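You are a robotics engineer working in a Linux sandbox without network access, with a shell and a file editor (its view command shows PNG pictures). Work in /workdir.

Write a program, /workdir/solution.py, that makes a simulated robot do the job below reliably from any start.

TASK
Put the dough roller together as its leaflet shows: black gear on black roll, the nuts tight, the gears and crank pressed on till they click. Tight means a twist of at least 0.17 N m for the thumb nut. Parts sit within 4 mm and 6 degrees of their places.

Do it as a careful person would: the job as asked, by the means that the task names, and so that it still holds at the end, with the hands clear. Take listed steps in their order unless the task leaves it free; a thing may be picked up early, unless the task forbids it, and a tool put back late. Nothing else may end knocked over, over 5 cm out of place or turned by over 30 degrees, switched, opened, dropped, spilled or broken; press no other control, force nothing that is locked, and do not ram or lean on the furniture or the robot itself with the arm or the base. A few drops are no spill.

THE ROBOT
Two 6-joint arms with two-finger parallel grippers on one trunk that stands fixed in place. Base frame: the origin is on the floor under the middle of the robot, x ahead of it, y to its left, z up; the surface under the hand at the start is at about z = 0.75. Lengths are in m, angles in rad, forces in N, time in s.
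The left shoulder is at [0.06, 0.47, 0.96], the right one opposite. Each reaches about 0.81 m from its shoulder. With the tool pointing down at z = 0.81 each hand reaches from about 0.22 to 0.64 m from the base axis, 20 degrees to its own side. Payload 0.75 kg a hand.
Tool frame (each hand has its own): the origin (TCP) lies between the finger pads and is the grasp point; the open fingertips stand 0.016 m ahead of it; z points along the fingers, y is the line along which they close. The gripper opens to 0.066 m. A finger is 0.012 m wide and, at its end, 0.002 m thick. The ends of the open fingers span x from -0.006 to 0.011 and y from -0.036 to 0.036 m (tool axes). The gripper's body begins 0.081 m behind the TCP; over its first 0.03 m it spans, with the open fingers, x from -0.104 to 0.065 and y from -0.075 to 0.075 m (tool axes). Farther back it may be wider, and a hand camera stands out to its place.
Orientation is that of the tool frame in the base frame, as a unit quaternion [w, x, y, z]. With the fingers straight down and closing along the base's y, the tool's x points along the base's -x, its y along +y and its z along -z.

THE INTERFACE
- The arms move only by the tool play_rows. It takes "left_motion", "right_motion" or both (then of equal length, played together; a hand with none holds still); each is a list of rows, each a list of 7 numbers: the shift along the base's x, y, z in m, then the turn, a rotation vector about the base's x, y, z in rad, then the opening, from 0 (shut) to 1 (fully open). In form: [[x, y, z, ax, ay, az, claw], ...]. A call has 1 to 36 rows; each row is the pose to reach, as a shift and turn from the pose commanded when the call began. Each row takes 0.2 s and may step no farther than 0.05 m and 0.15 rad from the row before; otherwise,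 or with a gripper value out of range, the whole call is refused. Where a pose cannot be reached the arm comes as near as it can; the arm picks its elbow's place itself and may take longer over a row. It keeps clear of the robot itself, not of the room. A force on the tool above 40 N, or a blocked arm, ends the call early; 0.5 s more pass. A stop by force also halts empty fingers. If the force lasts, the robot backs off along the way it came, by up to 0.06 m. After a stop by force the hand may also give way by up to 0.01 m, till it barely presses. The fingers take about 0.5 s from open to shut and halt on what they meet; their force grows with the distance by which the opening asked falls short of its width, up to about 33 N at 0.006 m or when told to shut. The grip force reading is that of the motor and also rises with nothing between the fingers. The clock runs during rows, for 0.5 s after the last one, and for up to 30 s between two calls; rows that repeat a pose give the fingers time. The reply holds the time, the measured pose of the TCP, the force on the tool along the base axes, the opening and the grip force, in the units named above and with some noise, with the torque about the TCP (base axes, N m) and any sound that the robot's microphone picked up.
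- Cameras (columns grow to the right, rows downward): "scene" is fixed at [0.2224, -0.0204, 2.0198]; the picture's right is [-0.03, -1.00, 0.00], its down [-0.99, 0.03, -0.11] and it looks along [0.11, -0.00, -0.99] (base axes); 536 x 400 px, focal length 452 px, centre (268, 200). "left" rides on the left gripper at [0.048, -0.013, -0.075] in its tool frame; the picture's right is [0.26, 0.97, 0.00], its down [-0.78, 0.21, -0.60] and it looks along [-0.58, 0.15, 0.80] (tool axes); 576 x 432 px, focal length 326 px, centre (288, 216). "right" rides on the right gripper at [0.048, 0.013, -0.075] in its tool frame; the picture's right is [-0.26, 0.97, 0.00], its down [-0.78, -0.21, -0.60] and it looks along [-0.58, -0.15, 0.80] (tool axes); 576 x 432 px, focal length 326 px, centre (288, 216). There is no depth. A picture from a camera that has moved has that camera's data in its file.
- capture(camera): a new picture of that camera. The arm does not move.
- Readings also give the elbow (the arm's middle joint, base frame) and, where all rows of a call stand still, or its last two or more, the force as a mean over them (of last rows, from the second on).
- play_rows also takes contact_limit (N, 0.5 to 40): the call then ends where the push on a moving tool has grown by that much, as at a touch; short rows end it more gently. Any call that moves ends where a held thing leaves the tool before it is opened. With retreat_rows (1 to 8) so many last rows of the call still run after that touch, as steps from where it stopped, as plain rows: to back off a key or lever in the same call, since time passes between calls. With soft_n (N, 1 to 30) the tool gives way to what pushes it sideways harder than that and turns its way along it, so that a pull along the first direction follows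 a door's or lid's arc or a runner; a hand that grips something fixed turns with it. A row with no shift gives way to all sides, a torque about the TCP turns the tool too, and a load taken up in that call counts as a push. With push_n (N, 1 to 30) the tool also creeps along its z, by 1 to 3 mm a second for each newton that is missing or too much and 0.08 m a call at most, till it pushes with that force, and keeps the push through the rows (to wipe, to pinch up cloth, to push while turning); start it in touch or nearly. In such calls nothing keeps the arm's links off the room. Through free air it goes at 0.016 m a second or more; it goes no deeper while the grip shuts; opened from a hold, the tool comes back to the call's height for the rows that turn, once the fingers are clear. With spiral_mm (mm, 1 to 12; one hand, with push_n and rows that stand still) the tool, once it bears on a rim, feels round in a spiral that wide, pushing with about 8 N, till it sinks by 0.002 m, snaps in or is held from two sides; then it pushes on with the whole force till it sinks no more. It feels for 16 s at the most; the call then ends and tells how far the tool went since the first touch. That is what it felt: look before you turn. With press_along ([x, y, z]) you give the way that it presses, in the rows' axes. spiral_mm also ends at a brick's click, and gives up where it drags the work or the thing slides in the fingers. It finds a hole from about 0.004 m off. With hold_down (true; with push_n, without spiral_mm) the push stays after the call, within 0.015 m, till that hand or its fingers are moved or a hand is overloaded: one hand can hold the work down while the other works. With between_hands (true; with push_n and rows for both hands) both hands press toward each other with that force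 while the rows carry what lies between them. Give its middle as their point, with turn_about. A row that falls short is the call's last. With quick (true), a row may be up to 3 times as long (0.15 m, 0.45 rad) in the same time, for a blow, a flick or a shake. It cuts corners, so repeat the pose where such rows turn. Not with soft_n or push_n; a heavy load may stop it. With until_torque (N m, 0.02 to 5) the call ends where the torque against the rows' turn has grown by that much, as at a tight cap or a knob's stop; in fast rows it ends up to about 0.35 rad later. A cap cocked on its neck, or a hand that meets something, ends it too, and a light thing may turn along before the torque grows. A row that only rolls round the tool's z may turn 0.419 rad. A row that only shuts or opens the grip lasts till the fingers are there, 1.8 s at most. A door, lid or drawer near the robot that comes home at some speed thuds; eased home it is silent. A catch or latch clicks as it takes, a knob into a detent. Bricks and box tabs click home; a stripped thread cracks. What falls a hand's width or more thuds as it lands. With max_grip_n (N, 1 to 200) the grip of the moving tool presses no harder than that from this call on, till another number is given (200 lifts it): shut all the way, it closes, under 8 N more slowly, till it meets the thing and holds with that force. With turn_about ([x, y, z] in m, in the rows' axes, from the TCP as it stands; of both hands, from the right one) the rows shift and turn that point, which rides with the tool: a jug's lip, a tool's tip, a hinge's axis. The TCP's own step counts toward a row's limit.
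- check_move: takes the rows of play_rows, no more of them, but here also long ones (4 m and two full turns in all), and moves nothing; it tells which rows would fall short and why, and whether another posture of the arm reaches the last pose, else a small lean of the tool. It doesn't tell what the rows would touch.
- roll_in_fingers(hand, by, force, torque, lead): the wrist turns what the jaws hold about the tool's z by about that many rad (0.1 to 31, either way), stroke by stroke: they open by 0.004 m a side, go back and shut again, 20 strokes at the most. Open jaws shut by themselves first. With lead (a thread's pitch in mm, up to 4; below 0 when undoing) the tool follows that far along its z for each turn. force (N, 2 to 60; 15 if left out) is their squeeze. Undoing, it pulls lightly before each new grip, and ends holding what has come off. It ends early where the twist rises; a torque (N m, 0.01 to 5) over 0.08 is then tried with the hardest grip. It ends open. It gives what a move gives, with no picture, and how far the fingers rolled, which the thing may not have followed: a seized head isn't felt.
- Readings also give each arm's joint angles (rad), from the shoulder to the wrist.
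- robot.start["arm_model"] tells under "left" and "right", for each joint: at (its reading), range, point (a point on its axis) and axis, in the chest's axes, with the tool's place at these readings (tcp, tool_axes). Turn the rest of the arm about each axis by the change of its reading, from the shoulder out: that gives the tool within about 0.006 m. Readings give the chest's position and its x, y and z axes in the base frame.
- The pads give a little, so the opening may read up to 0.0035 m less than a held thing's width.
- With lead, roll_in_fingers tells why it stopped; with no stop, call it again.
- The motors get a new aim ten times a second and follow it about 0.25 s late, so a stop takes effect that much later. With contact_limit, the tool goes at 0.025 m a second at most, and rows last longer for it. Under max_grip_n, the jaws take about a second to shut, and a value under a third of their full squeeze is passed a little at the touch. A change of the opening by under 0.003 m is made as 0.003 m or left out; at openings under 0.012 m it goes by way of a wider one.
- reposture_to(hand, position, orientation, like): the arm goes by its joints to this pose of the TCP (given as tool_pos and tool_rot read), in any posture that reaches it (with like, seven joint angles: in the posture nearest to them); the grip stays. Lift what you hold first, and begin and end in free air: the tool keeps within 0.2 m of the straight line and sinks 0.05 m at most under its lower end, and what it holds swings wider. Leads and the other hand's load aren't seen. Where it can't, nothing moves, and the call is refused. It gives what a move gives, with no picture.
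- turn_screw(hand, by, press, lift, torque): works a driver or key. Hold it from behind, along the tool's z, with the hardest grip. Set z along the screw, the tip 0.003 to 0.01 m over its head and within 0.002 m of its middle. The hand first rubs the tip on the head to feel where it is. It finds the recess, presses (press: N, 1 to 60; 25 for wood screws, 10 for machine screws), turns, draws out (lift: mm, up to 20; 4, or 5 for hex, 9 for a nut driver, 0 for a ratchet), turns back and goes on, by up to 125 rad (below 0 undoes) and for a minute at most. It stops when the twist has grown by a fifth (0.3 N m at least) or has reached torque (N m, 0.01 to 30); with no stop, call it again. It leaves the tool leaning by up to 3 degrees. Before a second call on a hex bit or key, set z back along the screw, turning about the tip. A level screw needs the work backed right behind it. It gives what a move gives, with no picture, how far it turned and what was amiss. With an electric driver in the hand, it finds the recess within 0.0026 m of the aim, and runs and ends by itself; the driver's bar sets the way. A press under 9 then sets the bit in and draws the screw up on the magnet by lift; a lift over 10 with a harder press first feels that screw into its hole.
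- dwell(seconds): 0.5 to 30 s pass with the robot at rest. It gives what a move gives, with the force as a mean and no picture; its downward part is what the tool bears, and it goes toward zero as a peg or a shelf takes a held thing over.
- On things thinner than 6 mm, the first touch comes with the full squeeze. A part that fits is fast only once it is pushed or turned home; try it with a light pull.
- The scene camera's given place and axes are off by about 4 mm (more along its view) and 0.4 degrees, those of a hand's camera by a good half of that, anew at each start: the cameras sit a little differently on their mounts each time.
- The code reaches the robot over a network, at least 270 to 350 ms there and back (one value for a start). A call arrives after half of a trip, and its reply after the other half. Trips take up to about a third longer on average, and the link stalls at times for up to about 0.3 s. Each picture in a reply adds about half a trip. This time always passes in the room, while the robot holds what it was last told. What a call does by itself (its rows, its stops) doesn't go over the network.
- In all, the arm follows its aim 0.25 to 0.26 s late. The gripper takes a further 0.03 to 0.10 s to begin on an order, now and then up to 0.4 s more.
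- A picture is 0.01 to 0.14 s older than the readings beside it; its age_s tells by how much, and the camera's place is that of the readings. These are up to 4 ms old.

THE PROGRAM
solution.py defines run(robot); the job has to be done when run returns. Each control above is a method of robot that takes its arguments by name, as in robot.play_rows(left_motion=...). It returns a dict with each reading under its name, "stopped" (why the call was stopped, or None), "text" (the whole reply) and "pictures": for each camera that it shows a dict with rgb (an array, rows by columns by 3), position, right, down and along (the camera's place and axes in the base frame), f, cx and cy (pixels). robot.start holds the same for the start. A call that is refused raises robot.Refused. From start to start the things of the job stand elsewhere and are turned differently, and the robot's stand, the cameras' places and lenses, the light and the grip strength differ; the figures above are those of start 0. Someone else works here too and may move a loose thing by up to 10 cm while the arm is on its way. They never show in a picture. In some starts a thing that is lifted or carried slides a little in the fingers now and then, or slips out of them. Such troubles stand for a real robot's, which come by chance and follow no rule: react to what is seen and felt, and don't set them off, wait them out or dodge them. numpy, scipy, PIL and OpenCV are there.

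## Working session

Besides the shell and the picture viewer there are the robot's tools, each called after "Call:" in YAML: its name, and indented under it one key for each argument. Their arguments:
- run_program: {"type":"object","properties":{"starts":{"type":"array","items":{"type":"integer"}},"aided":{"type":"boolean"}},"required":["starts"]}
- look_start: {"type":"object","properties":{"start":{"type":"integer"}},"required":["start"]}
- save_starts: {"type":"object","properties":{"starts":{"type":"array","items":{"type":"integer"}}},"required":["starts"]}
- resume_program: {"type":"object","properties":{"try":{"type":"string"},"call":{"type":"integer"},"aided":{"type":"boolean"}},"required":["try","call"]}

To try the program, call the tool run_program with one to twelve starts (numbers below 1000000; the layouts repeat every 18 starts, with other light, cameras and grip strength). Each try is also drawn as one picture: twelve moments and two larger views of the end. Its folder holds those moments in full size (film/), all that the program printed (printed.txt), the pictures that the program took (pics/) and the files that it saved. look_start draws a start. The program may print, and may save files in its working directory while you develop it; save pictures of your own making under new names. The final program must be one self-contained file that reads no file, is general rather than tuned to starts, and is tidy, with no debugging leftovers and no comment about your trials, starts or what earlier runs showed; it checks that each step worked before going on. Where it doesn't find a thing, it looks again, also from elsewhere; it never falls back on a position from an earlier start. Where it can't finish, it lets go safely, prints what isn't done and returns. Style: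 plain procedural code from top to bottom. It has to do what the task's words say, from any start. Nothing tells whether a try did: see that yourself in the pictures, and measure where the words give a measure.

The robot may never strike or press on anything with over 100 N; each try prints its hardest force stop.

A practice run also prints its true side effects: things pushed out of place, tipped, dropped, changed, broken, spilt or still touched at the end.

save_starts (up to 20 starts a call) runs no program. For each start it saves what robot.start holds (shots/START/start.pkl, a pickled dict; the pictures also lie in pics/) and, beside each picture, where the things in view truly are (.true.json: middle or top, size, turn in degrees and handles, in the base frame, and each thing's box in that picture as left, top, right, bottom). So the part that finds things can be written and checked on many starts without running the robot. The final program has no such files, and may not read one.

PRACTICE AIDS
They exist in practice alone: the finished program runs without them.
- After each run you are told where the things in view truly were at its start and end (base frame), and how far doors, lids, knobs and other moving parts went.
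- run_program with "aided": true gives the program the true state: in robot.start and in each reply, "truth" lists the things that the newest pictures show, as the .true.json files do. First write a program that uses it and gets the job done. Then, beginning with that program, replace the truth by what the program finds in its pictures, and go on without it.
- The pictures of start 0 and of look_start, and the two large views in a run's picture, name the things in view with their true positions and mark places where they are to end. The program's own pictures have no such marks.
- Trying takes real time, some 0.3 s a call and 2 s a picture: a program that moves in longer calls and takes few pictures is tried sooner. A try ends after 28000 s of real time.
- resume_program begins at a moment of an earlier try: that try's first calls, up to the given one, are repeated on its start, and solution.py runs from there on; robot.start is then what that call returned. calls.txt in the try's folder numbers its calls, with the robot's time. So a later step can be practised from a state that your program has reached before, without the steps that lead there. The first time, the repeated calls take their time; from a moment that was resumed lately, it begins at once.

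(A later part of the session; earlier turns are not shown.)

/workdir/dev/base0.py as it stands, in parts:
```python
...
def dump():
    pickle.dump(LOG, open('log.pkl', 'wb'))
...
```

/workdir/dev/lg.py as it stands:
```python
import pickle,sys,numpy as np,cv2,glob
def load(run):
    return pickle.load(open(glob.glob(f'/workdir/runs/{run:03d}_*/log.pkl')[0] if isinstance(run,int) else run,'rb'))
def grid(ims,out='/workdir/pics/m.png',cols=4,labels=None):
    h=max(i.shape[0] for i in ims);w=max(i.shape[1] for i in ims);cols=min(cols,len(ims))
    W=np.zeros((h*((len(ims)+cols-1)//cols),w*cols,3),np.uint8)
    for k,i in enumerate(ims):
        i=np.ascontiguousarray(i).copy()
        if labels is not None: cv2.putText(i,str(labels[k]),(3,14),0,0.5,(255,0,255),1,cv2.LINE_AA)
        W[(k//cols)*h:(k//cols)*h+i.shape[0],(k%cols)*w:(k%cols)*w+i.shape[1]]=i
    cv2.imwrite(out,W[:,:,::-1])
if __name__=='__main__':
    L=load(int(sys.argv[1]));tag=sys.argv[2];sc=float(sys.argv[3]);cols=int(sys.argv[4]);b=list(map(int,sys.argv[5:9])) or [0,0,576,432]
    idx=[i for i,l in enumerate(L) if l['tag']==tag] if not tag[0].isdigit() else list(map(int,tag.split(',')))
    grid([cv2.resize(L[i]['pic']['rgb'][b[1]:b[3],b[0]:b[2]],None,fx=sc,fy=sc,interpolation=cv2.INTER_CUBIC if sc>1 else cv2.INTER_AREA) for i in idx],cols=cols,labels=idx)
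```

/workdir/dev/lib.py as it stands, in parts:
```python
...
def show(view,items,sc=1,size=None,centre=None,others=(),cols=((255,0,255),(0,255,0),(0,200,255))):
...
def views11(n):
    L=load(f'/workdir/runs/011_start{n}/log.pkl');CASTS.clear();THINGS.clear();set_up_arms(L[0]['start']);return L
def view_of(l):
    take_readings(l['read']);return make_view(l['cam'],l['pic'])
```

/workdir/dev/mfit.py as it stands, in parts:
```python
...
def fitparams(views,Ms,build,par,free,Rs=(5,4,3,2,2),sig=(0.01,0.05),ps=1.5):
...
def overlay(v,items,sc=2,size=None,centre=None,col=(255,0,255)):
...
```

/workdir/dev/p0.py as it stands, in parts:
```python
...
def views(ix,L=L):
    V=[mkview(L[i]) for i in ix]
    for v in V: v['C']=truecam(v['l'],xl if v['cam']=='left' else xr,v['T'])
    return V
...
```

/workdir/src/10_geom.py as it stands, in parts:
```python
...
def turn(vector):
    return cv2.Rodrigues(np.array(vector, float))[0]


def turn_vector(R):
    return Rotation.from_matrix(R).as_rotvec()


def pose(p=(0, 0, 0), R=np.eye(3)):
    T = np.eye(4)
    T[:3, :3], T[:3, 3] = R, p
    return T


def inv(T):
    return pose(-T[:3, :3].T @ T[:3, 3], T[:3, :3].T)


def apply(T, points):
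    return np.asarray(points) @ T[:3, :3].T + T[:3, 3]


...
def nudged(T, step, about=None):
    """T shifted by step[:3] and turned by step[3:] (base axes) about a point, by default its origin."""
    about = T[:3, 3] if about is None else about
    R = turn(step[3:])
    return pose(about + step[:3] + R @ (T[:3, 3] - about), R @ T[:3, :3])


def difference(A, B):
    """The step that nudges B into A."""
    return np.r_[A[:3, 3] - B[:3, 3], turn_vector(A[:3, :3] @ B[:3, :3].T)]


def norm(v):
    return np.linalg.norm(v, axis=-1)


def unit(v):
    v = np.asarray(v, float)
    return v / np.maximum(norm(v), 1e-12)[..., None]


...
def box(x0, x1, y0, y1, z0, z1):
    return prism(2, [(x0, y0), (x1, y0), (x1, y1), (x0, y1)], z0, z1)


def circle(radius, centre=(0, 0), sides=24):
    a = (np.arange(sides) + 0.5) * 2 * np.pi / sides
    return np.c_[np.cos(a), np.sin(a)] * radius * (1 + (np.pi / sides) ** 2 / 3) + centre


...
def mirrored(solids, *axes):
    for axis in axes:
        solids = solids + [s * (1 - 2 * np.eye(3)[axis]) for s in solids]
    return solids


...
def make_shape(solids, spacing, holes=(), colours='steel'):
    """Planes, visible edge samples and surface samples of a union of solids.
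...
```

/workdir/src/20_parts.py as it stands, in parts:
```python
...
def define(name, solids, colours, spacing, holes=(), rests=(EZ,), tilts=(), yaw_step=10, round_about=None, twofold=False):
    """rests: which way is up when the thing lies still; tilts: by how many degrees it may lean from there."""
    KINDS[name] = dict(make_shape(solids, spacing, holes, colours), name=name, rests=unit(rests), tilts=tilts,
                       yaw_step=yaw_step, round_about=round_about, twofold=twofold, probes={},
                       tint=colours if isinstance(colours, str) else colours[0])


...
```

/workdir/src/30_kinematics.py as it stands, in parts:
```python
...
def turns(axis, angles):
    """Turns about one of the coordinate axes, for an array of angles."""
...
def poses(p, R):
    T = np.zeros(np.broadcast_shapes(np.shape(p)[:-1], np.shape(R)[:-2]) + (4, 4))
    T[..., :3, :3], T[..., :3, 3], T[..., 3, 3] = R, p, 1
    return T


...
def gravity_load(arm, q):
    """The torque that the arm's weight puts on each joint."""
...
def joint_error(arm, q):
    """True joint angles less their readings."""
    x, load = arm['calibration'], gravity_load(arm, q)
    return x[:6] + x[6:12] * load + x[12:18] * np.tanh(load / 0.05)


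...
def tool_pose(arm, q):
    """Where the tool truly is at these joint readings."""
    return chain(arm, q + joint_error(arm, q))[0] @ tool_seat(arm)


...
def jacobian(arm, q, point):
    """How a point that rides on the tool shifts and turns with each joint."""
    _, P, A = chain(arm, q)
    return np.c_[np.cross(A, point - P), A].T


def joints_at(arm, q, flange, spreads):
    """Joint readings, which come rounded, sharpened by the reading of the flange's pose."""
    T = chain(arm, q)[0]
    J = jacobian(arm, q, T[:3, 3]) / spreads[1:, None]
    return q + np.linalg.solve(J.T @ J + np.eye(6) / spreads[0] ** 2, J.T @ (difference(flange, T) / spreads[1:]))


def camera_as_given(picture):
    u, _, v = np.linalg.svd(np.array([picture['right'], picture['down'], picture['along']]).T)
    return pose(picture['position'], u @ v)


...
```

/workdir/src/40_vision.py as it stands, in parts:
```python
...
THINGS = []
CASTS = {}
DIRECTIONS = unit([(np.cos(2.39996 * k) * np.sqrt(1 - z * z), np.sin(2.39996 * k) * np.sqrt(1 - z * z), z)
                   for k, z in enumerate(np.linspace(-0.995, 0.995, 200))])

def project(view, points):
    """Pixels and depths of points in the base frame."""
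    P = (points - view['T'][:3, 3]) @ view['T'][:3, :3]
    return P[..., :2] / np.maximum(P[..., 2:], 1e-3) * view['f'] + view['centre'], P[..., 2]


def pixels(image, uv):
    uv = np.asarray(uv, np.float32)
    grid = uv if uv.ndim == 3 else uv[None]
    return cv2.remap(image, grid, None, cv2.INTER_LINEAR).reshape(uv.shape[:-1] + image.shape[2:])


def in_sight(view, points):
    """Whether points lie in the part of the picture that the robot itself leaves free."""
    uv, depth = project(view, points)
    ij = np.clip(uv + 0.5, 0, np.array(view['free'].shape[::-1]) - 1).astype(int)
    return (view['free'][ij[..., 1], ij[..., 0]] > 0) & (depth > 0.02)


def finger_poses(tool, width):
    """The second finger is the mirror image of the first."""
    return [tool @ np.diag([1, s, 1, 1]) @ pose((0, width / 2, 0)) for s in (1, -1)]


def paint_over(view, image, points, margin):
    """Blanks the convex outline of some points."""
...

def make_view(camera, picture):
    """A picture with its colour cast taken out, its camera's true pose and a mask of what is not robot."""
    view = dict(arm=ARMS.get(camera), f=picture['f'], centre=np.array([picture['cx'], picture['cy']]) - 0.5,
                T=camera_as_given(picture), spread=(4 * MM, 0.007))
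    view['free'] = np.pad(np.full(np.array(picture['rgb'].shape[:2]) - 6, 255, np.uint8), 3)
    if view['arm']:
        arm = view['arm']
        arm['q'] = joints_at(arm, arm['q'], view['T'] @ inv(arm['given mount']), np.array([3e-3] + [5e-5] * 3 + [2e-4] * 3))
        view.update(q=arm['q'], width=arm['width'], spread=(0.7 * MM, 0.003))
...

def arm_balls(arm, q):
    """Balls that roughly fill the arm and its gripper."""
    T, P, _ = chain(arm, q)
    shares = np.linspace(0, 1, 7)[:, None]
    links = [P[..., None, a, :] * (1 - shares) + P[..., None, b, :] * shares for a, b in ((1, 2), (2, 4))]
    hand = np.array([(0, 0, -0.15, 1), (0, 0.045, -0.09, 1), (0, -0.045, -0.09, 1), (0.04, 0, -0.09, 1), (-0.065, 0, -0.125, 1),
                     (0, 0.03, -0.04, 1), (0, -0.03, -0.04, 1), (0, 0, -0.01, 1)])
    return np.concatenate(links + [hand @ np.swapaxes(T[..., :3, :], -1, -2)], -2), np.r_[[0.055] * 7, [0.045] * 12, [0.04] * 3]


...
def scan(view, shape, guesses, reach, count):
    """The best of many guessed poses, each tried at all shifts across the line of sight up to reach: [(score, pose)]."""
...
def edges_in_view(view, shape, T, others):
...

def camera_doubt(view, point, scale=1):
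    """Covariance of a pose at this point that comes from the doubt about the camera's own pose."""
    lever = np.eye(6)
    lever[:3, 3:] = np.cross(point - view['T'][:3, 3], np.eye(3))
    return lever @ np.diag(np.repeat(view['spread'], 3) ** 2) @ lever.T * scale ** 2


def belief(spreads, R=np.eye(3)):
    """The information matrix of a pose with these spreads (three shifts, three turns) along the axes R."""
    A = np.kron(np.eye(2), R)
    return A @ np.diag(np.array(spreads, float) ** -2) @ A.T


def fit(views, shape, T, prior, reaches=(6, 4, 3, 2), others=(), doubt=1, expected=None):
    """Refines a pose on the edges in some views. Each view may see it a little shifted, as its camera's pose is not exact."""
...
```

View /workdir/pics/m.png

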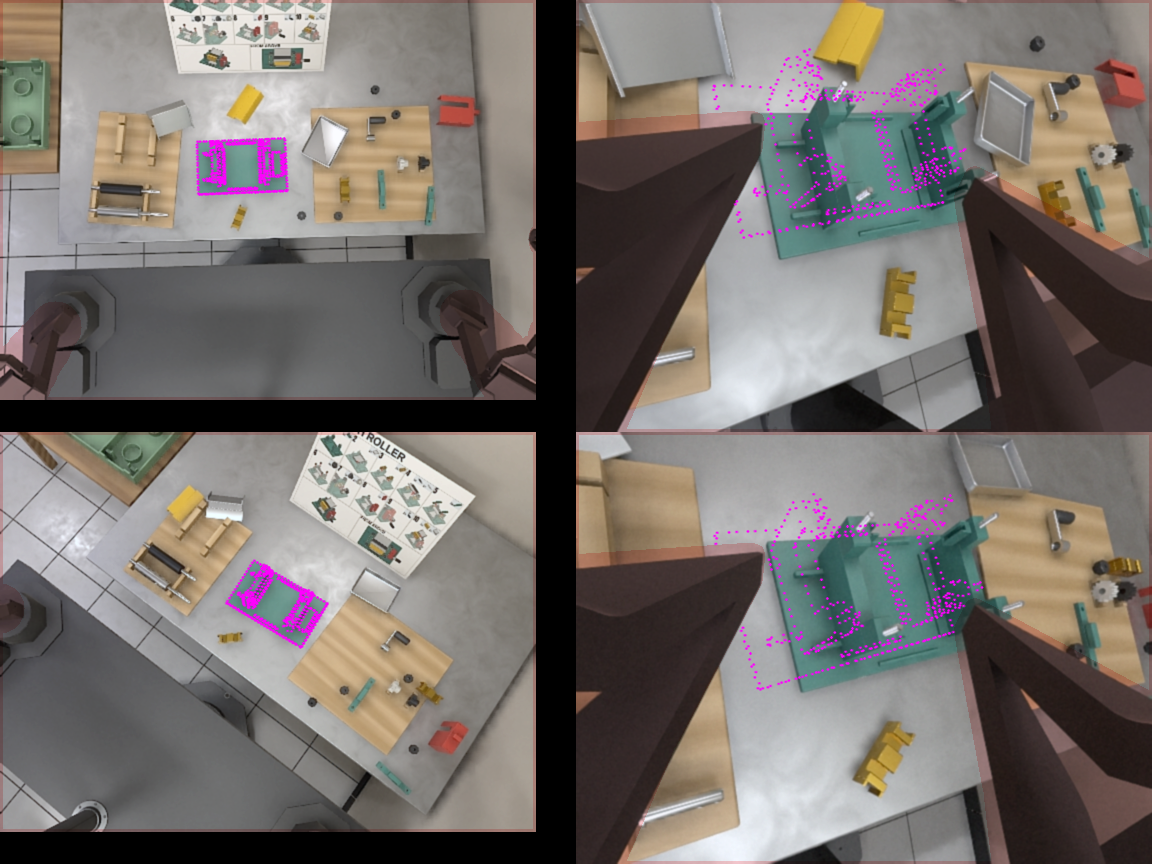

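```bash
cd /workdir; python3 - <<'E'
s=open('src/40_vision.py').read()
a=s.index('def make_view');b=s.index('def arm_balls')
s=s[:a]+'''def place_view(view):
    """Works out the camera's true pose and which pixels the robot itself leaves free."""
    arm = view['arm']
    view['free'] = np.pad(np.full(view['size'] - 6, 255, np.uint8), 3)
    if arm:
        tool, finger = tool_pose(arm, view['joints'][arm['hand']]), KINDS['finger']
        view['T'] = tool @ arm['mount']
        for T in finger_poses(tool, view['width']):
            for solid in range(2):
                paint_over(view, view['free'], apply(T, finger['edge'][finger['source'][:, 0] == solid]), 3)
    else:
        view['T'] = nudged(view['given'], SCENE_CALIBRATION)
    for other in ARMS.values():
        if other is not arm:
            q = view['joints'][other['hand']]
            centres, radii = arm_balls(other, q + joint_error(other, q))
            for (u, v), depth, radius in zip(*project(view, centres), radii):
                if depth > radius + 0.02 and abs(u) + abs(v) < 5000:
                    cv2.circle(view['free'], (int(u), int(v)), int(1.1 * view['f'] * radius / depth), 0, -1)


def make_view(camera, picture):
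    """A picture with its colour cast taken out, and where it was taken from."""
    arm = ARMS.get(camera)
    view = dict(arm=arm, f=picture['f'], centre=np.array([picture['cx'], picture['cy']]) - 0.5, given=camera_as_given(picture),
                size=np.array(picture['rgb'].shape[:2]), spread=(1.5 * MM, 0.0015))
    if arm:
        arm['q'] = joints_at(arm, arm['q'], view['given'] @ inv(arm['given mount']), np.array([3e-3] + [5e-5] * 3 + [2e-4] * 3))
        view.update(width=arm['width'], spread=(0.7 * MM, 0.003))
    view['joints'] = {hand: ARMS[hand]['q'] for hand in ARMS}
    place_view(view)
    rgb = picture['rgb'].astype(np.float32) + 8
    logs = np.log(cv2.blur(rgb, (4, 4))[::4, ::4][view['free'][::4, ::4] > 0])
    tints, cast = logs - logs.mean(1, keepdims=True), CASTS.get(camera, np.zeros(3))
    for window in (0.12, 0.07) if camera in CASTS else (0.25, 0.12, 0.07):
        grey = (norm(tints - cast) < window) & (logs.mean(1) > 4.2)
        cast = np.median(tints[grey], 0) if grey.sum() > 200 else cast
    CASTS.setdefault(camera, cast)
    view['image'] = np.clip(cv2.GaussianBlur(np.sqrt(rgb / np.exp(cast)) * 15, (0, 0), 0.7) + 0.5, 0, 255).astype(np.uint8)
    view['level'] = np.exp(np.percentile(logs.mean(1), 65))
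    return view


'''+s[b:]
s=s.replace("CASTS = {}\n","CASTS = {}\nSCENE_CALIBRATION = np.zeros(6)\n")
s=s.replace('''def camera_doubt(view, point, scale=1):
    """Covariance of a pose at this point that comes from the doubt about the camera's own pose."""
    lever = np.eye(6)
    lever[:3, 3:] = np.cross(point - view['T'][:3, 3], np.eye(3))
    return lever @ np.diag(np.repeat(view['spread'], 3) ** 2) @ lever.T * scale ** 2
''','''def lever(pivot, point):
    """Turns a nudge about the pivot into the same nudge about the point."""
    L = np.eye(6)
    L[:3, 3:] = np.cross(point - pivot, np.eye(3))
    return L


def camera_doubt(view, point, scale=1):
    """Covariance of a pose at this point that comes from the doubt about the camera's own pose."""
    L = lever(view['T'][:3, 3], point)
    return L @ np.diag(np.repeat(view['spread'], 3) ** 2) @ L.T * scale ** 2
''')
open('src/40_vision.py','w').write(s)
E
cat > src/45_calibration.py <<'E'


# ---------------------------------------------------------------- calibration

LYING_FLAT = [0.05, 0.05, 0.3 * MM, 0.0005, 0.0005, 0.3]


def find_mount(arm, views):
    """Finds where the camera sits on its gripper, from the outline of the fingers in the mean of some pictures."""
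    tips = make_shape(mirrored([KINDS['finger']['solids'][0] + EY * views[0]['width'] / 2], 1), 1)
    image = np.mean([view['image'] for view in views], 0, np.float32)
    view = dict(views[0], image=image, T=arm['mount'], free=np.full(views[0]['size'], 255, np.uint8), spread=(1e-5, 1e-4))
    view['free'][260:] = view['free'][:, :4] = view['free'][:, -4:] = 0
    index, outline = edges_in_view(view, tips, np.eye(4), ())
    index = index[outline & (tips['edge'][index, 2] > -0.028)]
    edge, eye = tips['edge'][index], arm['mount'][:3, 3]
    outward = unit(np.cross(tips['tangent'][index], eye - edge)) * 0.7 * MM
    outward *= np.sign(np.sum(outward * tips['sides'][index].sum(1), 1))[:, None]
    shifts = (np.indices((13, 9, 13)).reshape(3, -1).T - (6, 4, 6)) * 1.2 * MM
    outside, inside = (pixels(image.mean(2), project(view, edge + s * outward + shifts[:, None])[0]) for s in (1, -1))
    contrast = np.mean(np.clip(outside - inside, -30, 30) * (inside > 0), 1)
    found = fit([view], tips, pose(shifts[contrast.argmax()]), belief([0.003] * 3 + [0.003] * 3), (6, 4, 3, 2))
    arm['mount'] = inv(found['T']) @ arm['mount']
    for view in views:
        place_view(view)


def sightings_of(thing, views, found, least=0.3):
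    return [dict(thing=thing, view=view, in_camera=inv(view['T']) @ seen, information=information)
            for view, seen, information, edges, count in zip(views, found['seen'], found['informations'], found['edges'], found['counts'])
            if edges > least and count > 25]


def calibrate(sightings, views):
    """Adjusts both arms' errors, the scene camera and the landmarks' poses till all sightings agree."""
    landmarks = list({id(s['thing']): s['thing'] for s in sightings}.values())
    slots = {id(thing): 54 + 6 * k for k, thing in enumerate(landmarks)}
    for tolerance in (1e5, 1e3, 100, 20, 10, 10):
        spreads = np.r_[CALIBRATION_SPREAD, CALIBRATION_SPREAD, 0.004, 0.004, 0.008, [0.007] * 3, LYING_FLAT * len(landmarks)]
        levels = [np.r_[0, 0, t['T'][2, 3] - TABLE_Z, np.cross(EZ, t['T'][:3, 2])] for t in landmarks]
        H = np.diag(spreads ** -2)
        g = -H @ np.concatenate([ARMS['left']['calibration'], ARMS['right']['calibration'], SCENE_CALIBRATION] + levels)
        for s in sightings:
            view, arm, J = s['view'], s['view']['arm'], np.zeros((6, len(g)))
            if arm:
                q = view['joints'][arm['hand']]
                tool, load = tool_pose(arm, q), gravity_load(arm, q)
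                seen = tool @ arm['mount'] @ s['in_camera']
                by_joint, first = jacobian(arm, q + joint_error(arm, q), seen[:3, 3]), 12 + 12 * arm['side']
                J[:, first:first + 24] = np.c_[by_joint, by_joint * load, by_joint * np.tanh(load / 0.05),
                                               lever(tool[:3, 3], seen[:3, 3]) @ np.kron(np.eye(2), tool[:3, :3])]
            else:
                seen = nudged(view['given'], SCENE_CALIBRATION) @ s['in_camera']
                J[:, 48:54] = lever(view['T'][:3, 3], seen[:3, 3])
            J[:, slots[id(s['thing'])] + np.arange(6)] = -np.eye(6)
            gap = difference(s['thing']['T'], seen)
            W = s['information'] @ np.linalg.inv(np.eye(6) + camera_doubt(view, seen[:3, 3]) @ s['information'])
            s['misfit'] = gap @ W @ gap
            W /= 1 + s['misfit'] / tolerance
            H += J.T @ W @ J
            g += J.T @ W @ gap
        x = np.linalg.solve(H, g)
        ARMS['left']['calibration'] += x[:24]
        ARMS['right']['calibration'] += x[24:48]
        SCENE_CALIBRATION[:] += x[48:54]
        for thing in landmarks:
            thing['T'] = nudged(thing['T'], x[slots[id(thing)]:][:6])
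    for view in views:
        place_view(view)


def sight_frame(frame, view):
    """Finds the frame in a picture whose camera's pose is only roughly known."""
    eye, middle = view['T'][:3, 3], apply(frame['T'], frame['shape']['middle'])
    guesses = np.array([nudged(frame['T'], np.r_[(middle - eye) * farther, unit(middle - eye) * roll], middle)
                        for roll in np.linspace(-0.15, 0.15, 9) for farther in (-0.08, -0.04, 0, 0.04, 0.08)])
    fits = [fit([view], frame['shape'], T, belief([0.02] * 3 + [0.06] * 3), (9, 7, 5, 4, 3, 2))
            for _, T in scan(view, frame['shape'], guesses, 0.08, 3)]
    return sightings_of(frame, [view], max(fits, key=lambda found: found['edges'][0]))
E
cat > dev/t2.py <<'E'
exec(open('/workdir/dev/lib.py').read())
ims=[]
for n in range(0,9):
    L=views11(n);SCENE_CALIBRATION[:]=0;t=time.process_time();V=[view_of(l) for l in L[1:]];sh=KINDS['frame']
    for v,l in zip(V,L[1:]): v['tag']=l['tag']
    for h,arm in ARMS.items():
        m=arm['mount'];find_mount(arm,[v for v in V if v['arm'] is arm and v['tag']=='frame']);print(h,difference(arm['mount'],m)*1000,end=' ')
    tr=L[1]['truth'][0]
    G=poses(np.array(tr['centre'])*[1,1,0]+[0.01,-0.015,0.75],turns(2,np.radians(np.arange(-130,-50,4))))
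    r=fit(V[:1],sh,scan(V[0],sh,G,0.05,1)[0][1],belief([.01,.01,.01,.01,.01,.1]),(3,2,2))
    fr=dict(shape=sh,T=r['T']);S=sightings_of(fr,V[:1],r)
    FV=[v for v in V if v['tag']=='frame']
    for v in FV: S+=sight_frame(fr,v)
    calibrate(S,V);print();print(n,len(S),np.array([s['misfit'] for s in S]).round(0))
    r=fit(V,sh,fr['T'],belief(LYING_FLAT),doubt=3);S=sightings_of(fr,V,r);calibrate(S,V)
    print(len(S),np.array([s['misfit'] for s in S]).round(0),r['edges'])
    print(fr['T'][:3,3]*1000,np.degrees(turn_vector(fr['T'][:3,:3])),tr['centre'],tr['yaw'],round(time.process_time()-t,2))
    pickle.dump(({h:(a['calibration'],a['mount']) for h,a in ARMS.items()},SCENE_CALIBRATION.copy(),fr['T']),open(f'/workdir/dev/cal{n}.pkl','wb'))
    if n in(0,5): ims+=[show(v,[(sh,fr['T'])]) for v in (FV[1],FV[4],FV[8])]
grid(ims,cols=3)
E
python3 dev/t2.py
```

```text
left [ 1.22 -1.18  1.56  1.54 -0.27 -0.55] right [-1.22 -1.67  5.    0.62 -0.14 -1.68] 
0 13 [2. 0. 0. 1. 3. 1. 1. 4. 5. 3. 4. 1. 1.]
17 [1. 0. 0. 1. 2. 1. 1. 1. 1. 2. 3. 2. 3. 0. 1. 0. 1.] [0.73 0.72 0.72 0.7  0.77 0.73 0.7  0.69 0.   0.   0.76 0.76 0.69 0.72 0.76 0.69 0.68 0.76 0.   0.   0.   0.   0.73]
[448.52  42.17 749.85] [  0.01   0.01 -88.49] [0.452, 0.04, 0.807] -89.0 5.79
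left [-2.95  1.16  3.71 -0.31 -2.57  0.52] right [-4.42 -0.92  1.18 -0.45 -1.29  0.77] 
1 13 [0. 4. 0. 1. 3. 3. 1. 1. 3. 1. 5. 0. 1.]
17 [0. 2. 0. 0. 3. 1. 1. 1. 2. 1. 2. 1. 3. 0. 2. 0. 3.] [0.7  0.75 0.74 0.72 0.72 0.7  0.72 0.78 0.   0.7  0.71 0.73 0.81 0.73 0.76 0.79 0.74 0.79 0.   0.   0.   0.   0.88]
[576.89  17.52 749.86] [  0.     0.   -83.37] [0.577, 0.015, 0.807] -84.0 6.05
left [-0.48  1.08 -2.56 -0.51 -1.34  2.43] right [ 3.55  1.68 -5.33 -0.08 -1.51  1.15] 
2 13 [1. 1. 4. 2. 2. 2. 0. 1. 1. 0. 1. 2. 1.]
17 [0. 1. 3. 1. 1. 1. 0. 0. 0. 0. 0. 1. 1. 1. 0. 2. 1.] [0.63 0.65 0.7  0.63 0.6  0.57 0.68 0.62 0.   0.   0.86 0.72 0.74 0.78 0.77 0.72 0.72 0.78 0.   0.   0.   0.   0.8 ]
[464.19  47.99 749.89] [ -0.01  -0.01 -88.4 ] [0.462, 0.05, 0.807] -88.0 5.28
left [ 6.22 -2.67 -3.79  0.36 -2.47 -0.65] right [ 1.35  0.43  3.89 -0.68 -3.42 -1.09] 
3 13 [2. 1. 0. 1. 4. 0. 1. 0. 1. 1. 1. 0. 0.]
18 [0. 0. 0. 0. 1. 0. 1. 0. 0. 0. 0. 1. 1. 1. 0. 0. 1. 1.] [0.7  0.74 0.69 0.67 0.67 0.66 0.7  0.67 0.89 0.   0.68 0.65 0.7  0.74 0.75 0.63 0.67 0.72 0.   0.   0.   0.   0.75]
[528.23  40.43 749.88] [  0.    -0.   -89.86] [0.525, 0.04, 0.807] -90.0 4.89
left [-2.5   2.42  3.74 -1.29 -3.84 -0.14] right [-0.26  0.96 -2.31 -0.51 -1.19  0.26] 
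4 13 [1. 2. 1. 0. 2. 1. 0. 0. 0. 1. 2. 1. 0.]
18 [0. 1. 0. 0. 1. 1. 0. 2. 0. 1. 0. 0. 1. 1. 1. 0. 1. 0.] [0.73 0.66 0.7  0.7  0.67 0.7  0.71 0.69 0.   0.64 0.69 0.72 0.77 0.8  0.8  0.73 0.72 0.72 0.   0.   0.   0.   0.9 ]
[469.52  -3.78 749.85] [  0.01  -0.   -84.87] [0.467, -0.006, 0.807] -85.0 5.39
left [ 0.76 -1.09  0.61 -0.73 -1.95  3.18] right [-1.88  0.62 -0.55 -1.49 -1.39  1.61] 
5 13 [1. 0. 2. 2. 2. 2. 1. 0. 2. 0. 1. 0. 0.]
17 [0. 0. 2. 3. 1. 3. 1. 0. 2. 0. 1. 0. 1. 0. 0. 0. 2.] [0.72 0.7  0.68 0.71 0.7  0.71 0.71 0.68 0.   0.   0.75 0.66 0.65 0.65 0.7  0.66 0.61 0.7  0.   0.   0.   0.   0.71]
[517.43 -26.68 749.93] [  0.    -0.   -83.85] [0.522, -0.029, 0.807] -84.0 5.25
left [ 0.78  0.17 -0.6  -1.3  -3.14  1.8 ] right [-0.92  1.21 -0.3  -0.76 -0.35 -0.48] 
6 13 [1. 0. 1. 5. 1. 4. 2. 5. 2. 0. 1. 3. 1.]
18 [0. 1. 1. 4. 1. 3. 1. 1. 2. 2. 2. 1. 0. 1. 2. 1. 1. 4.] [0.65 0.67 0.65 0.64 0.7  0.68 0.65 0.59 0.   0.77 0.73 0.78 0.67 0.71 0.76 0.67 0.71 0.77 0.   0.   0.   0.   0.77]
[508.13  50.2  749.96] [  0.01  -0.01 -88.97] [0.51, 0.052, 0.807] -89.0 5.68
left [ 3.13  1.22 -2.57  2.15 -1.89 -0.3 ] right [-2.45 -0.29  1.7  -0.66 -3.11 -0.18] 
7 13 [1. 3. 3. 1. 5. 6. 1. 5. 6. 4. 6. 2. 2.]
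18 [0. 2. 2. 1. 2. 3. 1. 1. 4. 1. 4. 5. 3. 5. 2. 2. 1. 1.] [0.68 0.73 0.72 0.65 0.66 0.68 0.69 0.66 0.   0.8  0.73 0.77 0.65 0.72 0.77 0.69 0.68 0.76 0.   0.   0.   0.   0.74]
[463.57  48.79 749.86] [  0.    -0.01 -95.02] [0.464, 0.044, 0.807] -96.0 5.37
left [ 1.38  0.35  0.21  0.99 -1.5   0.18] right [ 3.87  0.82  0.95  1.65  0.11 -5.49] 
8 13 [1. 1. 1. 1. 2. 1. 1. 0. 4. 5. 3. 1. 3.]
18 [1. 1. 1. 1. 1. 2. 1. 0. 0. 2. 0. 2. 2. 2. 1. 2. 1. 3.] [0.69 0.69 0.7  0.68 0.74 0.74 0.68 0.67 0.   0.79 0.73 0.73 0.73 0.7  0.75 0.71 0.7  0.77 0.   0.   0.   0.94 0.7 ]
[460.66  39.46 749.91] [  0.01  -0.   -90.28] [0.458, 0.047, 0.807] -90.0 5.41
```

View /workdir/pics/m.png

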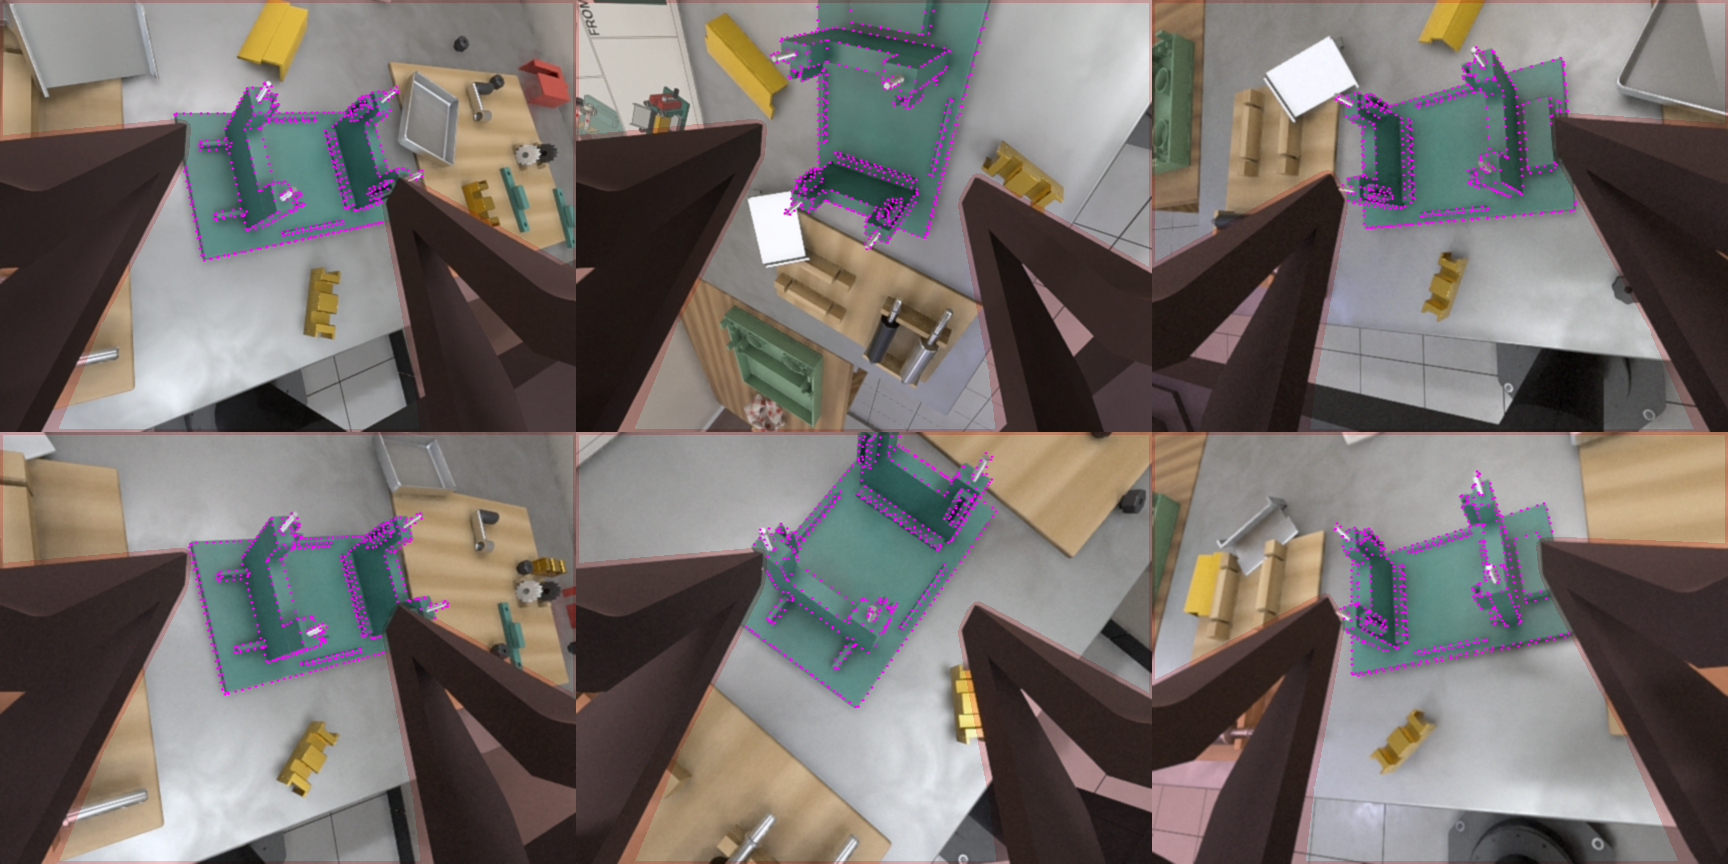

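```bash
cd /workdir; cat >> dev/lib.py <<'E'
def calibrated(n):
    L=views11(n);c,s,T=pickle.load(open(f'/workdir/dev/cal{n}.pkl','rb'));SCENE_CALIBRATION[:]=s
    for h in c: ARMS[h]['calibration'],ARMS[h]['mount']=c[h]
    V=[view_of(l) for l in L[1:]]
    for v,l in zip(V,L[1:]): v['tag']=l['tag'];v['l']=l
    return V,T
def rect(V,T,lo,hi,z,sc=2,step=20):
    # best-view mosaic on plane z of frame T (mm); picture right=+x, up=+y
    a=np.arange(lo[0],hi[0],1/sc);b=np.arange(hi[1],lo[1],-1/sc)
    P=apply(T,np.insert(np.stack(np.meshgrid(a,b),-1),2,z,axis=2)*MM);best=np.zeros(P.shape[:2]);out=np.zeros(P.shape,np.uint8)
    for v in V:
        uv,d=project(v,P);r=v['T'][:3,3]-P;w=in_sight(v,P)*v['f']/norm(r)*unit(r)[...,2]**4
        im=pixels(v['image'],uv);out[w>best]=im[w>best];best=np.maximum(best,w)
    out=(255*(np.clip((out/15.)**2-8,0,255)/255)**0.8).astype(np.uint8)
    for x in np.arange(np.ceil(lo[0]/step)*step,hi[0],step):
        for y in np.arange(np.ceil(lo[1]/step)*step,hi[1],step): cv2.circle(out,(int((x-lo[0])*sc),int((hi[1]-y)*sc)),1,(255,0,255),-1)
        if x%(2*step)==0: cv2.putText(out,f'{x:.0f}',(int((x-lo[0])*sc)-10,out.shape[0]-3),0,0.35,(0,0,255),1,cv2.LINE_AA)
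    for y in np.arange(np.ceil(lo[1]/step)*step,hi[1],step):
        if y%(2*step)==0: cv2.putText(out,f'{y:.0f}',(1,int((hi[1]-y)*sc)+4),0,0.35,(0,0,255),1,cv2.LINE_AA)
    return out
def flat(x,y,yaw=-90,z=0.75): return pose((x,y,z),turn(EZ*np.radians(yaw)))
E
cat > dev/t3.py <<'E'
exec(open('/workdir/dev/lib.py').read())
ims=[]
for n in (0,2,3,5):
    V,T=calibrated(n)
    ims.append(rect(V,flat(0,0),(-600,200),(780,900),8,0.7,50))
grid(ims,cols=2)
E
python3 dev/t3.py
```

```text
(no output)
```

View /workdir/pics/m.png

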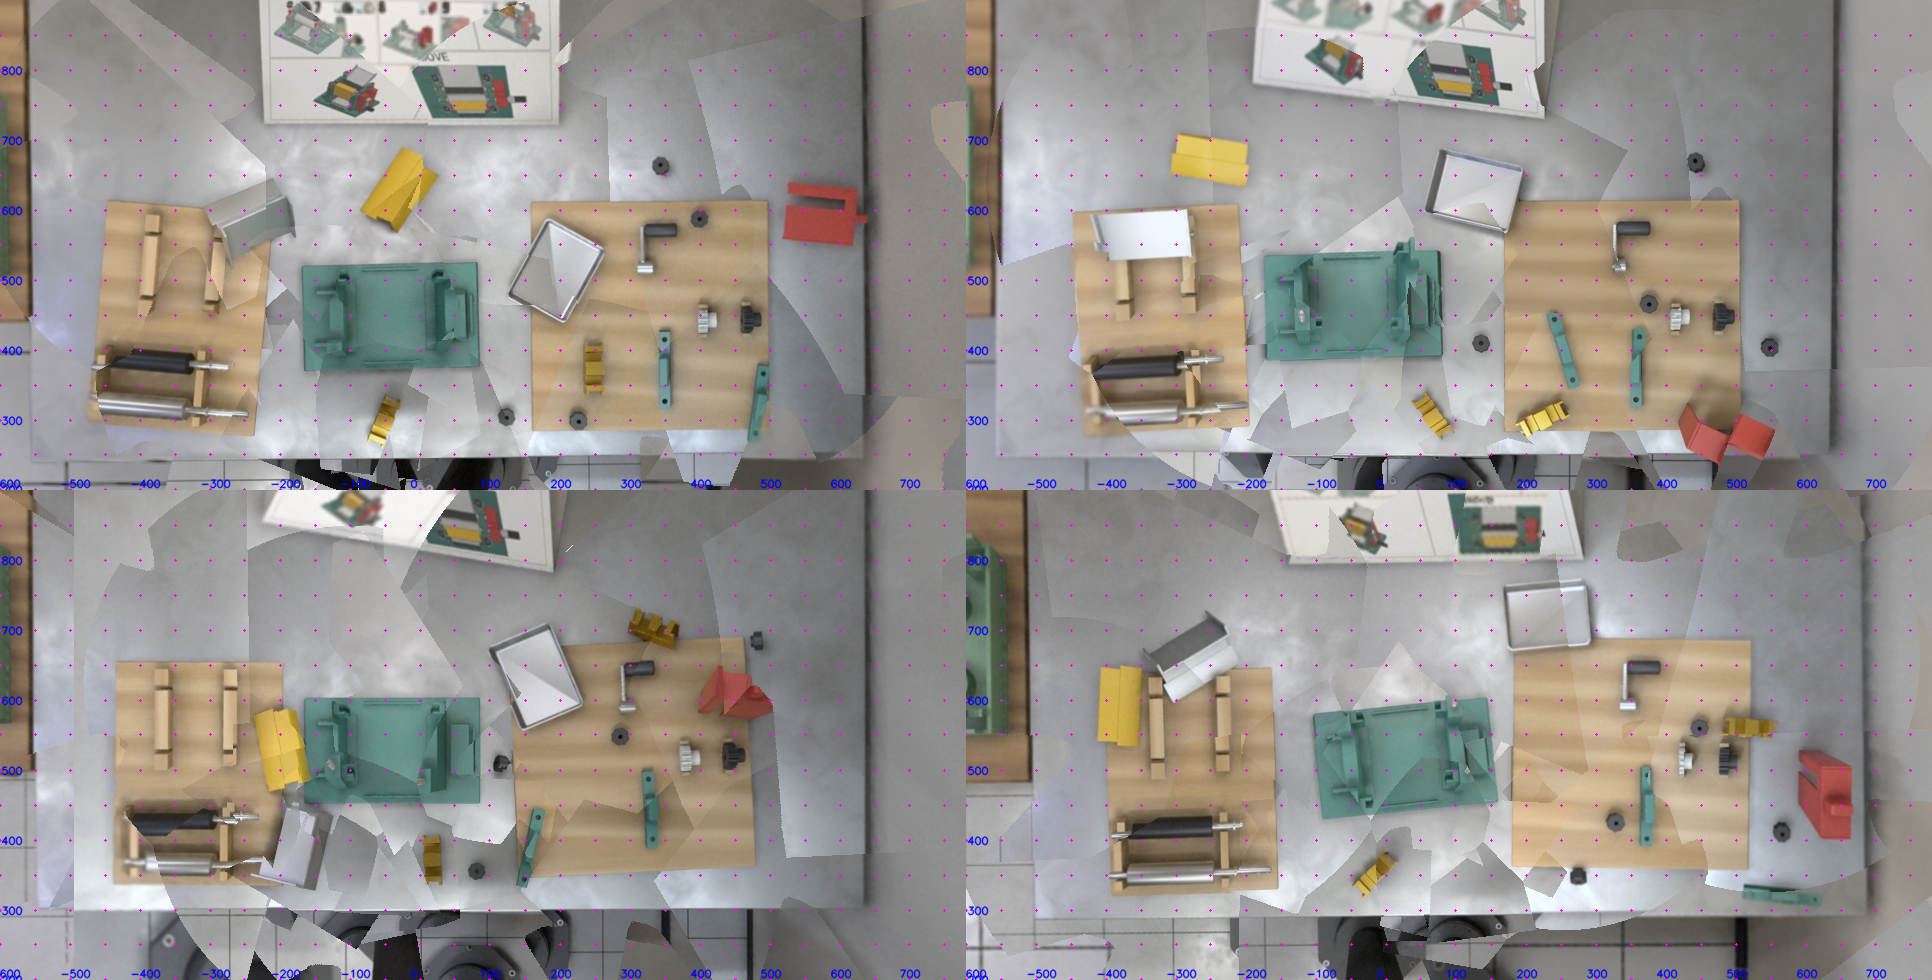

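```bash
cd /workdir; cat > dev/t4.py <<'E'
exec(open('/workdir/dev/lib.py').read())
define('lb',[box(-119,119,-158,158,0,8)],'wood',5);define('rb',[box(-169,169,-164,164,0,8)],'wood',5)
out={};ims=[]
for n in range(9):
    V,F=calibrated(n);res=[]
    for nm,off in (('lb',(-0.01,0.28)),('rb',(0,-0.36))):
        sh=KINDS[nm];G=poses(F[:3,3]+[*off,0],turns(2,np.radians(np.arange(-102,-78,2))))
        T=scan(V[0],sh,G,0.06,1)[0][1];T=fit(V[:1],sh,T,belief([.01,.01,.01,.01,.01,.1]),(3,2,2))['T']
        r=fit(V,sh,T,belief(LYING_FLAT),(8,6,4,3,2),doubt=0.5,expected=flat(*T[:2,3],np.degrees(turn_vector(T[:3,:3])[2])));T=r['T'];res.append(T)
        print(n,nm,T[:3,3]*1000,np.degrees(turn_vector(T[:3,:3])[2]).round(1),r['edges'][r['counts']>30].mean().round(2),end='  |')
    for t in V[0]['l']['truth']:
        if t['name'] in('drive roll','idler roll','white roll gear'): print(t['name'][:5],apply(inv(res['gear' in t['name']]),t['centre'])*1000,end='')
    print();out[n]=res
    if n in(0,3,7): ims.append(rect(V,res[0],(-130,-170),(130,170),25,2,10))
pickle.dump(out,open('dev/boards.pkl','wb'));grid(ims,cols=3)
E
python3 dev/t4.py
```

```text
0 lb [445.37 341.98 750.62] -95.0 0.63  |0 rb [ 449.98 -327.66  749.97] -89.5 0.66  |drive [  -0.65 -118.88   28.39]idler [-14.12 -56.82  28.38]white [82.29 -5.71 25.02]
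1 lb [543.6  332.76 750.58] -86.8 0.73  |1 rb [ 551.6  -327.03  749.86] -89.7 0.74  |drive [   1.74 -123.89   28.45]idler [-11.78 -62.03  28.44]white [82.93 -7.04 25.12]
2 lb [444.22 321.57 750.14] -86.8 0.72  |2 rb [ 449.26 -336.92  750.25] -89.9 0.7  |drive [  -1.56 -129.32   28.88]idler [-16.17 -67.42  28.87]white [78.08 -5.43 24.72]
3 lb [495.5  317.43 750.78] -90.5 0.48  |3 rb [ 518.69 -301.63  750.25] -87.0 0.64  |drive [   1.62 -127.49   28.23]idler [-11.95 -65.61  28.23]white [80.08 -7.85 24.74]
4 lb [429.92 276.49 751.  ] -89.3 0.75  |4 rb [ 454.28 -377.98  750.35] -89.8 0.61  |drive [   1.03 -126.93   28.04]idler [-13.26 -64.76  28.02]white [82.   -9.53 24.63]
5 lb [483.85 278.03 750.55] -88.3 0.68  |5 rb [ 525.2  -349.74  750.33] -90.6 0.76  |drive [   0.69 -115.91   28.47]idler [-12.52 -53.51  28.46]white [82.3  -3.34 24.65]
6 lb [499.21 336.76 750.96] -86.1 0.72  |6 rb [ 496.73 -331.53  750.42] -90.2 0.67  |drive [  -2.51 -122.31   28.09]idler [-16.35 -60.23  28.07]white [78.48 -1.41 24.58]
7 lb [436.43 342.2  750.7 ] -87.5 0.77  |7 rb [ 451.45 -325.18  750.22] -89.6 0.62  |drive [   2.83 -121.67   28.33]idler [-10.46 -60.02  28.31]white [84.78 -7.09 24.74]
8 lb [451.64 320.37 750.95] -86.4 0.69  |8 rb [ 447.24 -337.06  750.28] -90.7 0.72  |drive [  -6.92 -130.46   28.09]idler [-21.02 -68.44  28.07]white [72.97 -1.32 24.69]
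```

View /workdir/pics/m.png

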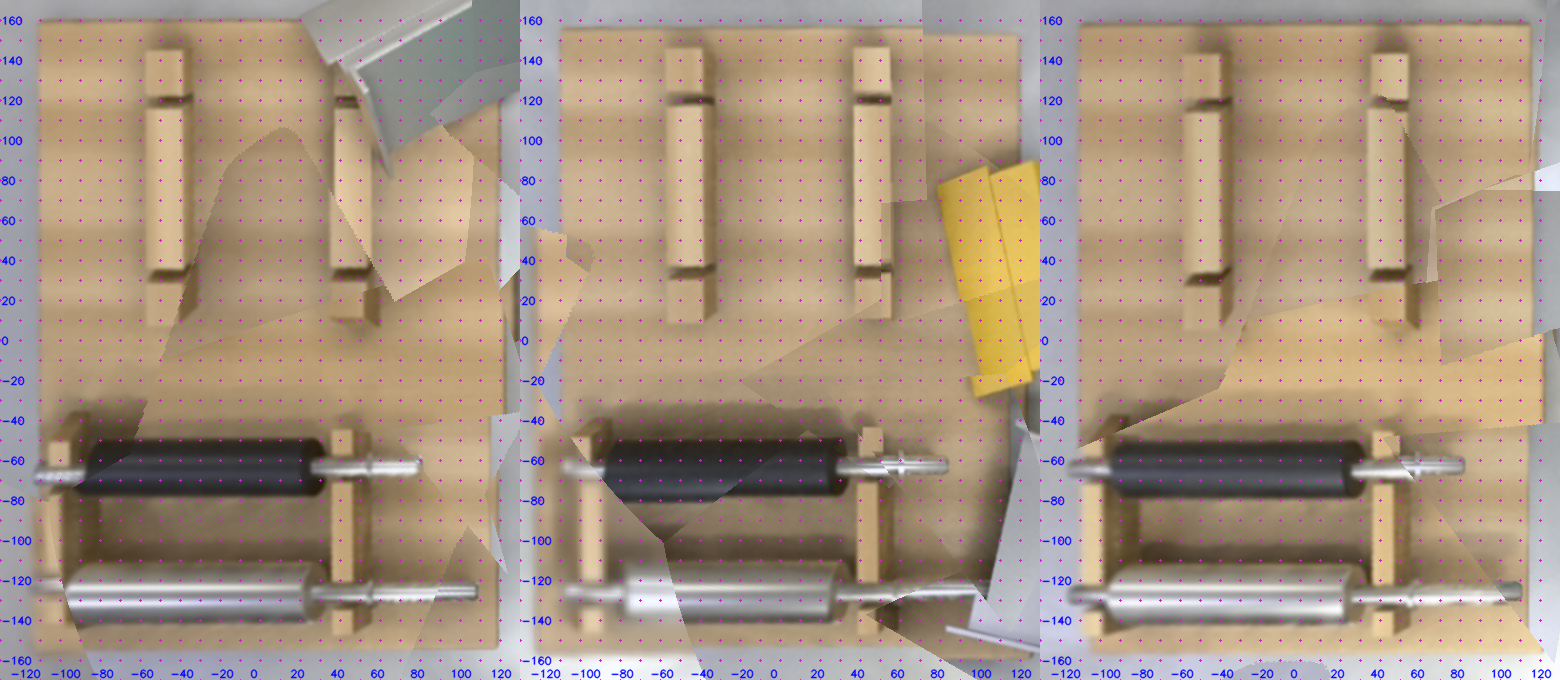

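```bash
cd /workdir; cat > dev/t5.py <<'E'
exec(open('/workdir/dev/mfit.py').read());exec(open('/workdir/dev/lib.py').read())
B=pickle.load(open('dev/boards.pkl','rb'))
def old(v): return dict(rgb=v['l']['pic']['rgb'],f=v['f'],c=v['centre'],img=v['image'].astype('f4'),mask=(v['free']==0).astype('u1'))
VV=[[],[]];MM_=[[],[]]
for n in (0,1,4,6,7,8):
    V,F=calibrated(n)
    for k in (0,1):
        for v in V[1:]:
            P=apply(B[n][k],np.array([[x,y,0] for x in (-.1,0,.1) for y in(-.14,0,.14)]))
            if in_sight(v,P).sum()>=5: VV[k].append(old(v));MM_[k].append(inv(v['T'])@B[n][k])
print([len(v) for v in VV])
def build(p):
    g=type('P',(),p)
    s=[box(-g.w,g.w,-g.h,g.h,0,8)]
    for x in (g.xa,g.xb): s+=[box(x-g.sw,x+g.sw,a,b,8,g.sz) for a,b in ((g.y0,g.s0-g.gap),(g.s0+g.gap,g.s1-g.gap),(g.s1+g.gap,g.y1))]
    for x in (g.xc,g.xd): s+=[box(x-g.rw,x+g.rw,g.r0,g.r1,8,g.rz)]
    return s,[],4
par=dict(w=115,h=156,xa=-48,xb=47,sw=9,sz=27,y0=8,y1=146,s0=34,s1=120,gap=2.7,xc=-99,xd=44,rw=5.5,r0=-147,r1=-44,rz=31)
Ms=MM_[0]
for k in range(2): par,Ms=fitparams(VV[0],Ms,build,par,list(par),Rs=(7,5,4,3,2) if k==0 else (3,2),ps=3,sig=(0.004,0.01))
ims=[overlay(VV[0][i],[(make_shape(build(par)[0],4),Ms[i])],1.2,(420,360)) for i in (0,3,6,9)]
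def build(p):
    g=type('P',(),p);return [box(-g.w,g.w,-g.h,g.h,0,8)],[],5
par=dict(w=169,h=164);Ms=MM_[1]
par,Ms=fitparams(VV[1],Ms,build,par,list(par),Rs=(8,6,4,3,2),ps=3,sig=(0.003,0.005))
grid(ims,cols=4)
E
python3 dev/t5.py; cp pics/m.png pics/m2.png; python3 - <<'E'
exec(open('/workdir/dev/lib.py').read())
ims=[]
for n in (0,1,3,4,6,7):
    V,F=calibrated(n);ims.append(show(V[0],[],0.95))
ims2=[]
for n in range(9):
    V,F=calibrated(n)
    ims2+=[(in_sight(v,np.array([[0.85+x,y,0.75+z] for x in(0,.1,.2) for y in (-.2,0,.2) for z in (0,.2)])).sum(),n,i) for i,v in enumerate(V) if i]
for c,n,i in sorted(ims2)[-2:]: ims.append(show(calibrated(n)[0][i],[],0.88))
grid(ims,cols=4)
E
```

```text
[38, 28]
w=118.64(0.19) h=158.92(0.23) xa=-46.23(0.15) xb=45.76(0.15) sw=8.99(0.05) sz=31.61(0.11) y0=10.64(0.16) y1=145.11(0.27) s0=35.14(0.16) s1=120.16(0.22) gap=2.52(0.08) xc=-97.11(0.23) xd=44.59(0.17) rw=5.11(0.06) r0=-144.26(0.26) r1=-44.93(0.19) rz=33.57(0.17)
w=118.61(0.19) h=158.98(0.23) xa=-46.35(0.15) xb=45.65(0.15) sw=9.00(0.05) sz=31.60(0.11) y0=10.67(0.16) y1=145.18(0.27) s0=35.17(0.16) s1=120.22(0.22) gap=2.52(0.08) xc=-97.19(0.23) xd=44.50(0.16) rw=5.12(0.06) r0=-144.27(0.26) r1=-44.91(0.19) rz=33.57(0.17)
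w=169.21(0.30) h=164.15(0.29)
```

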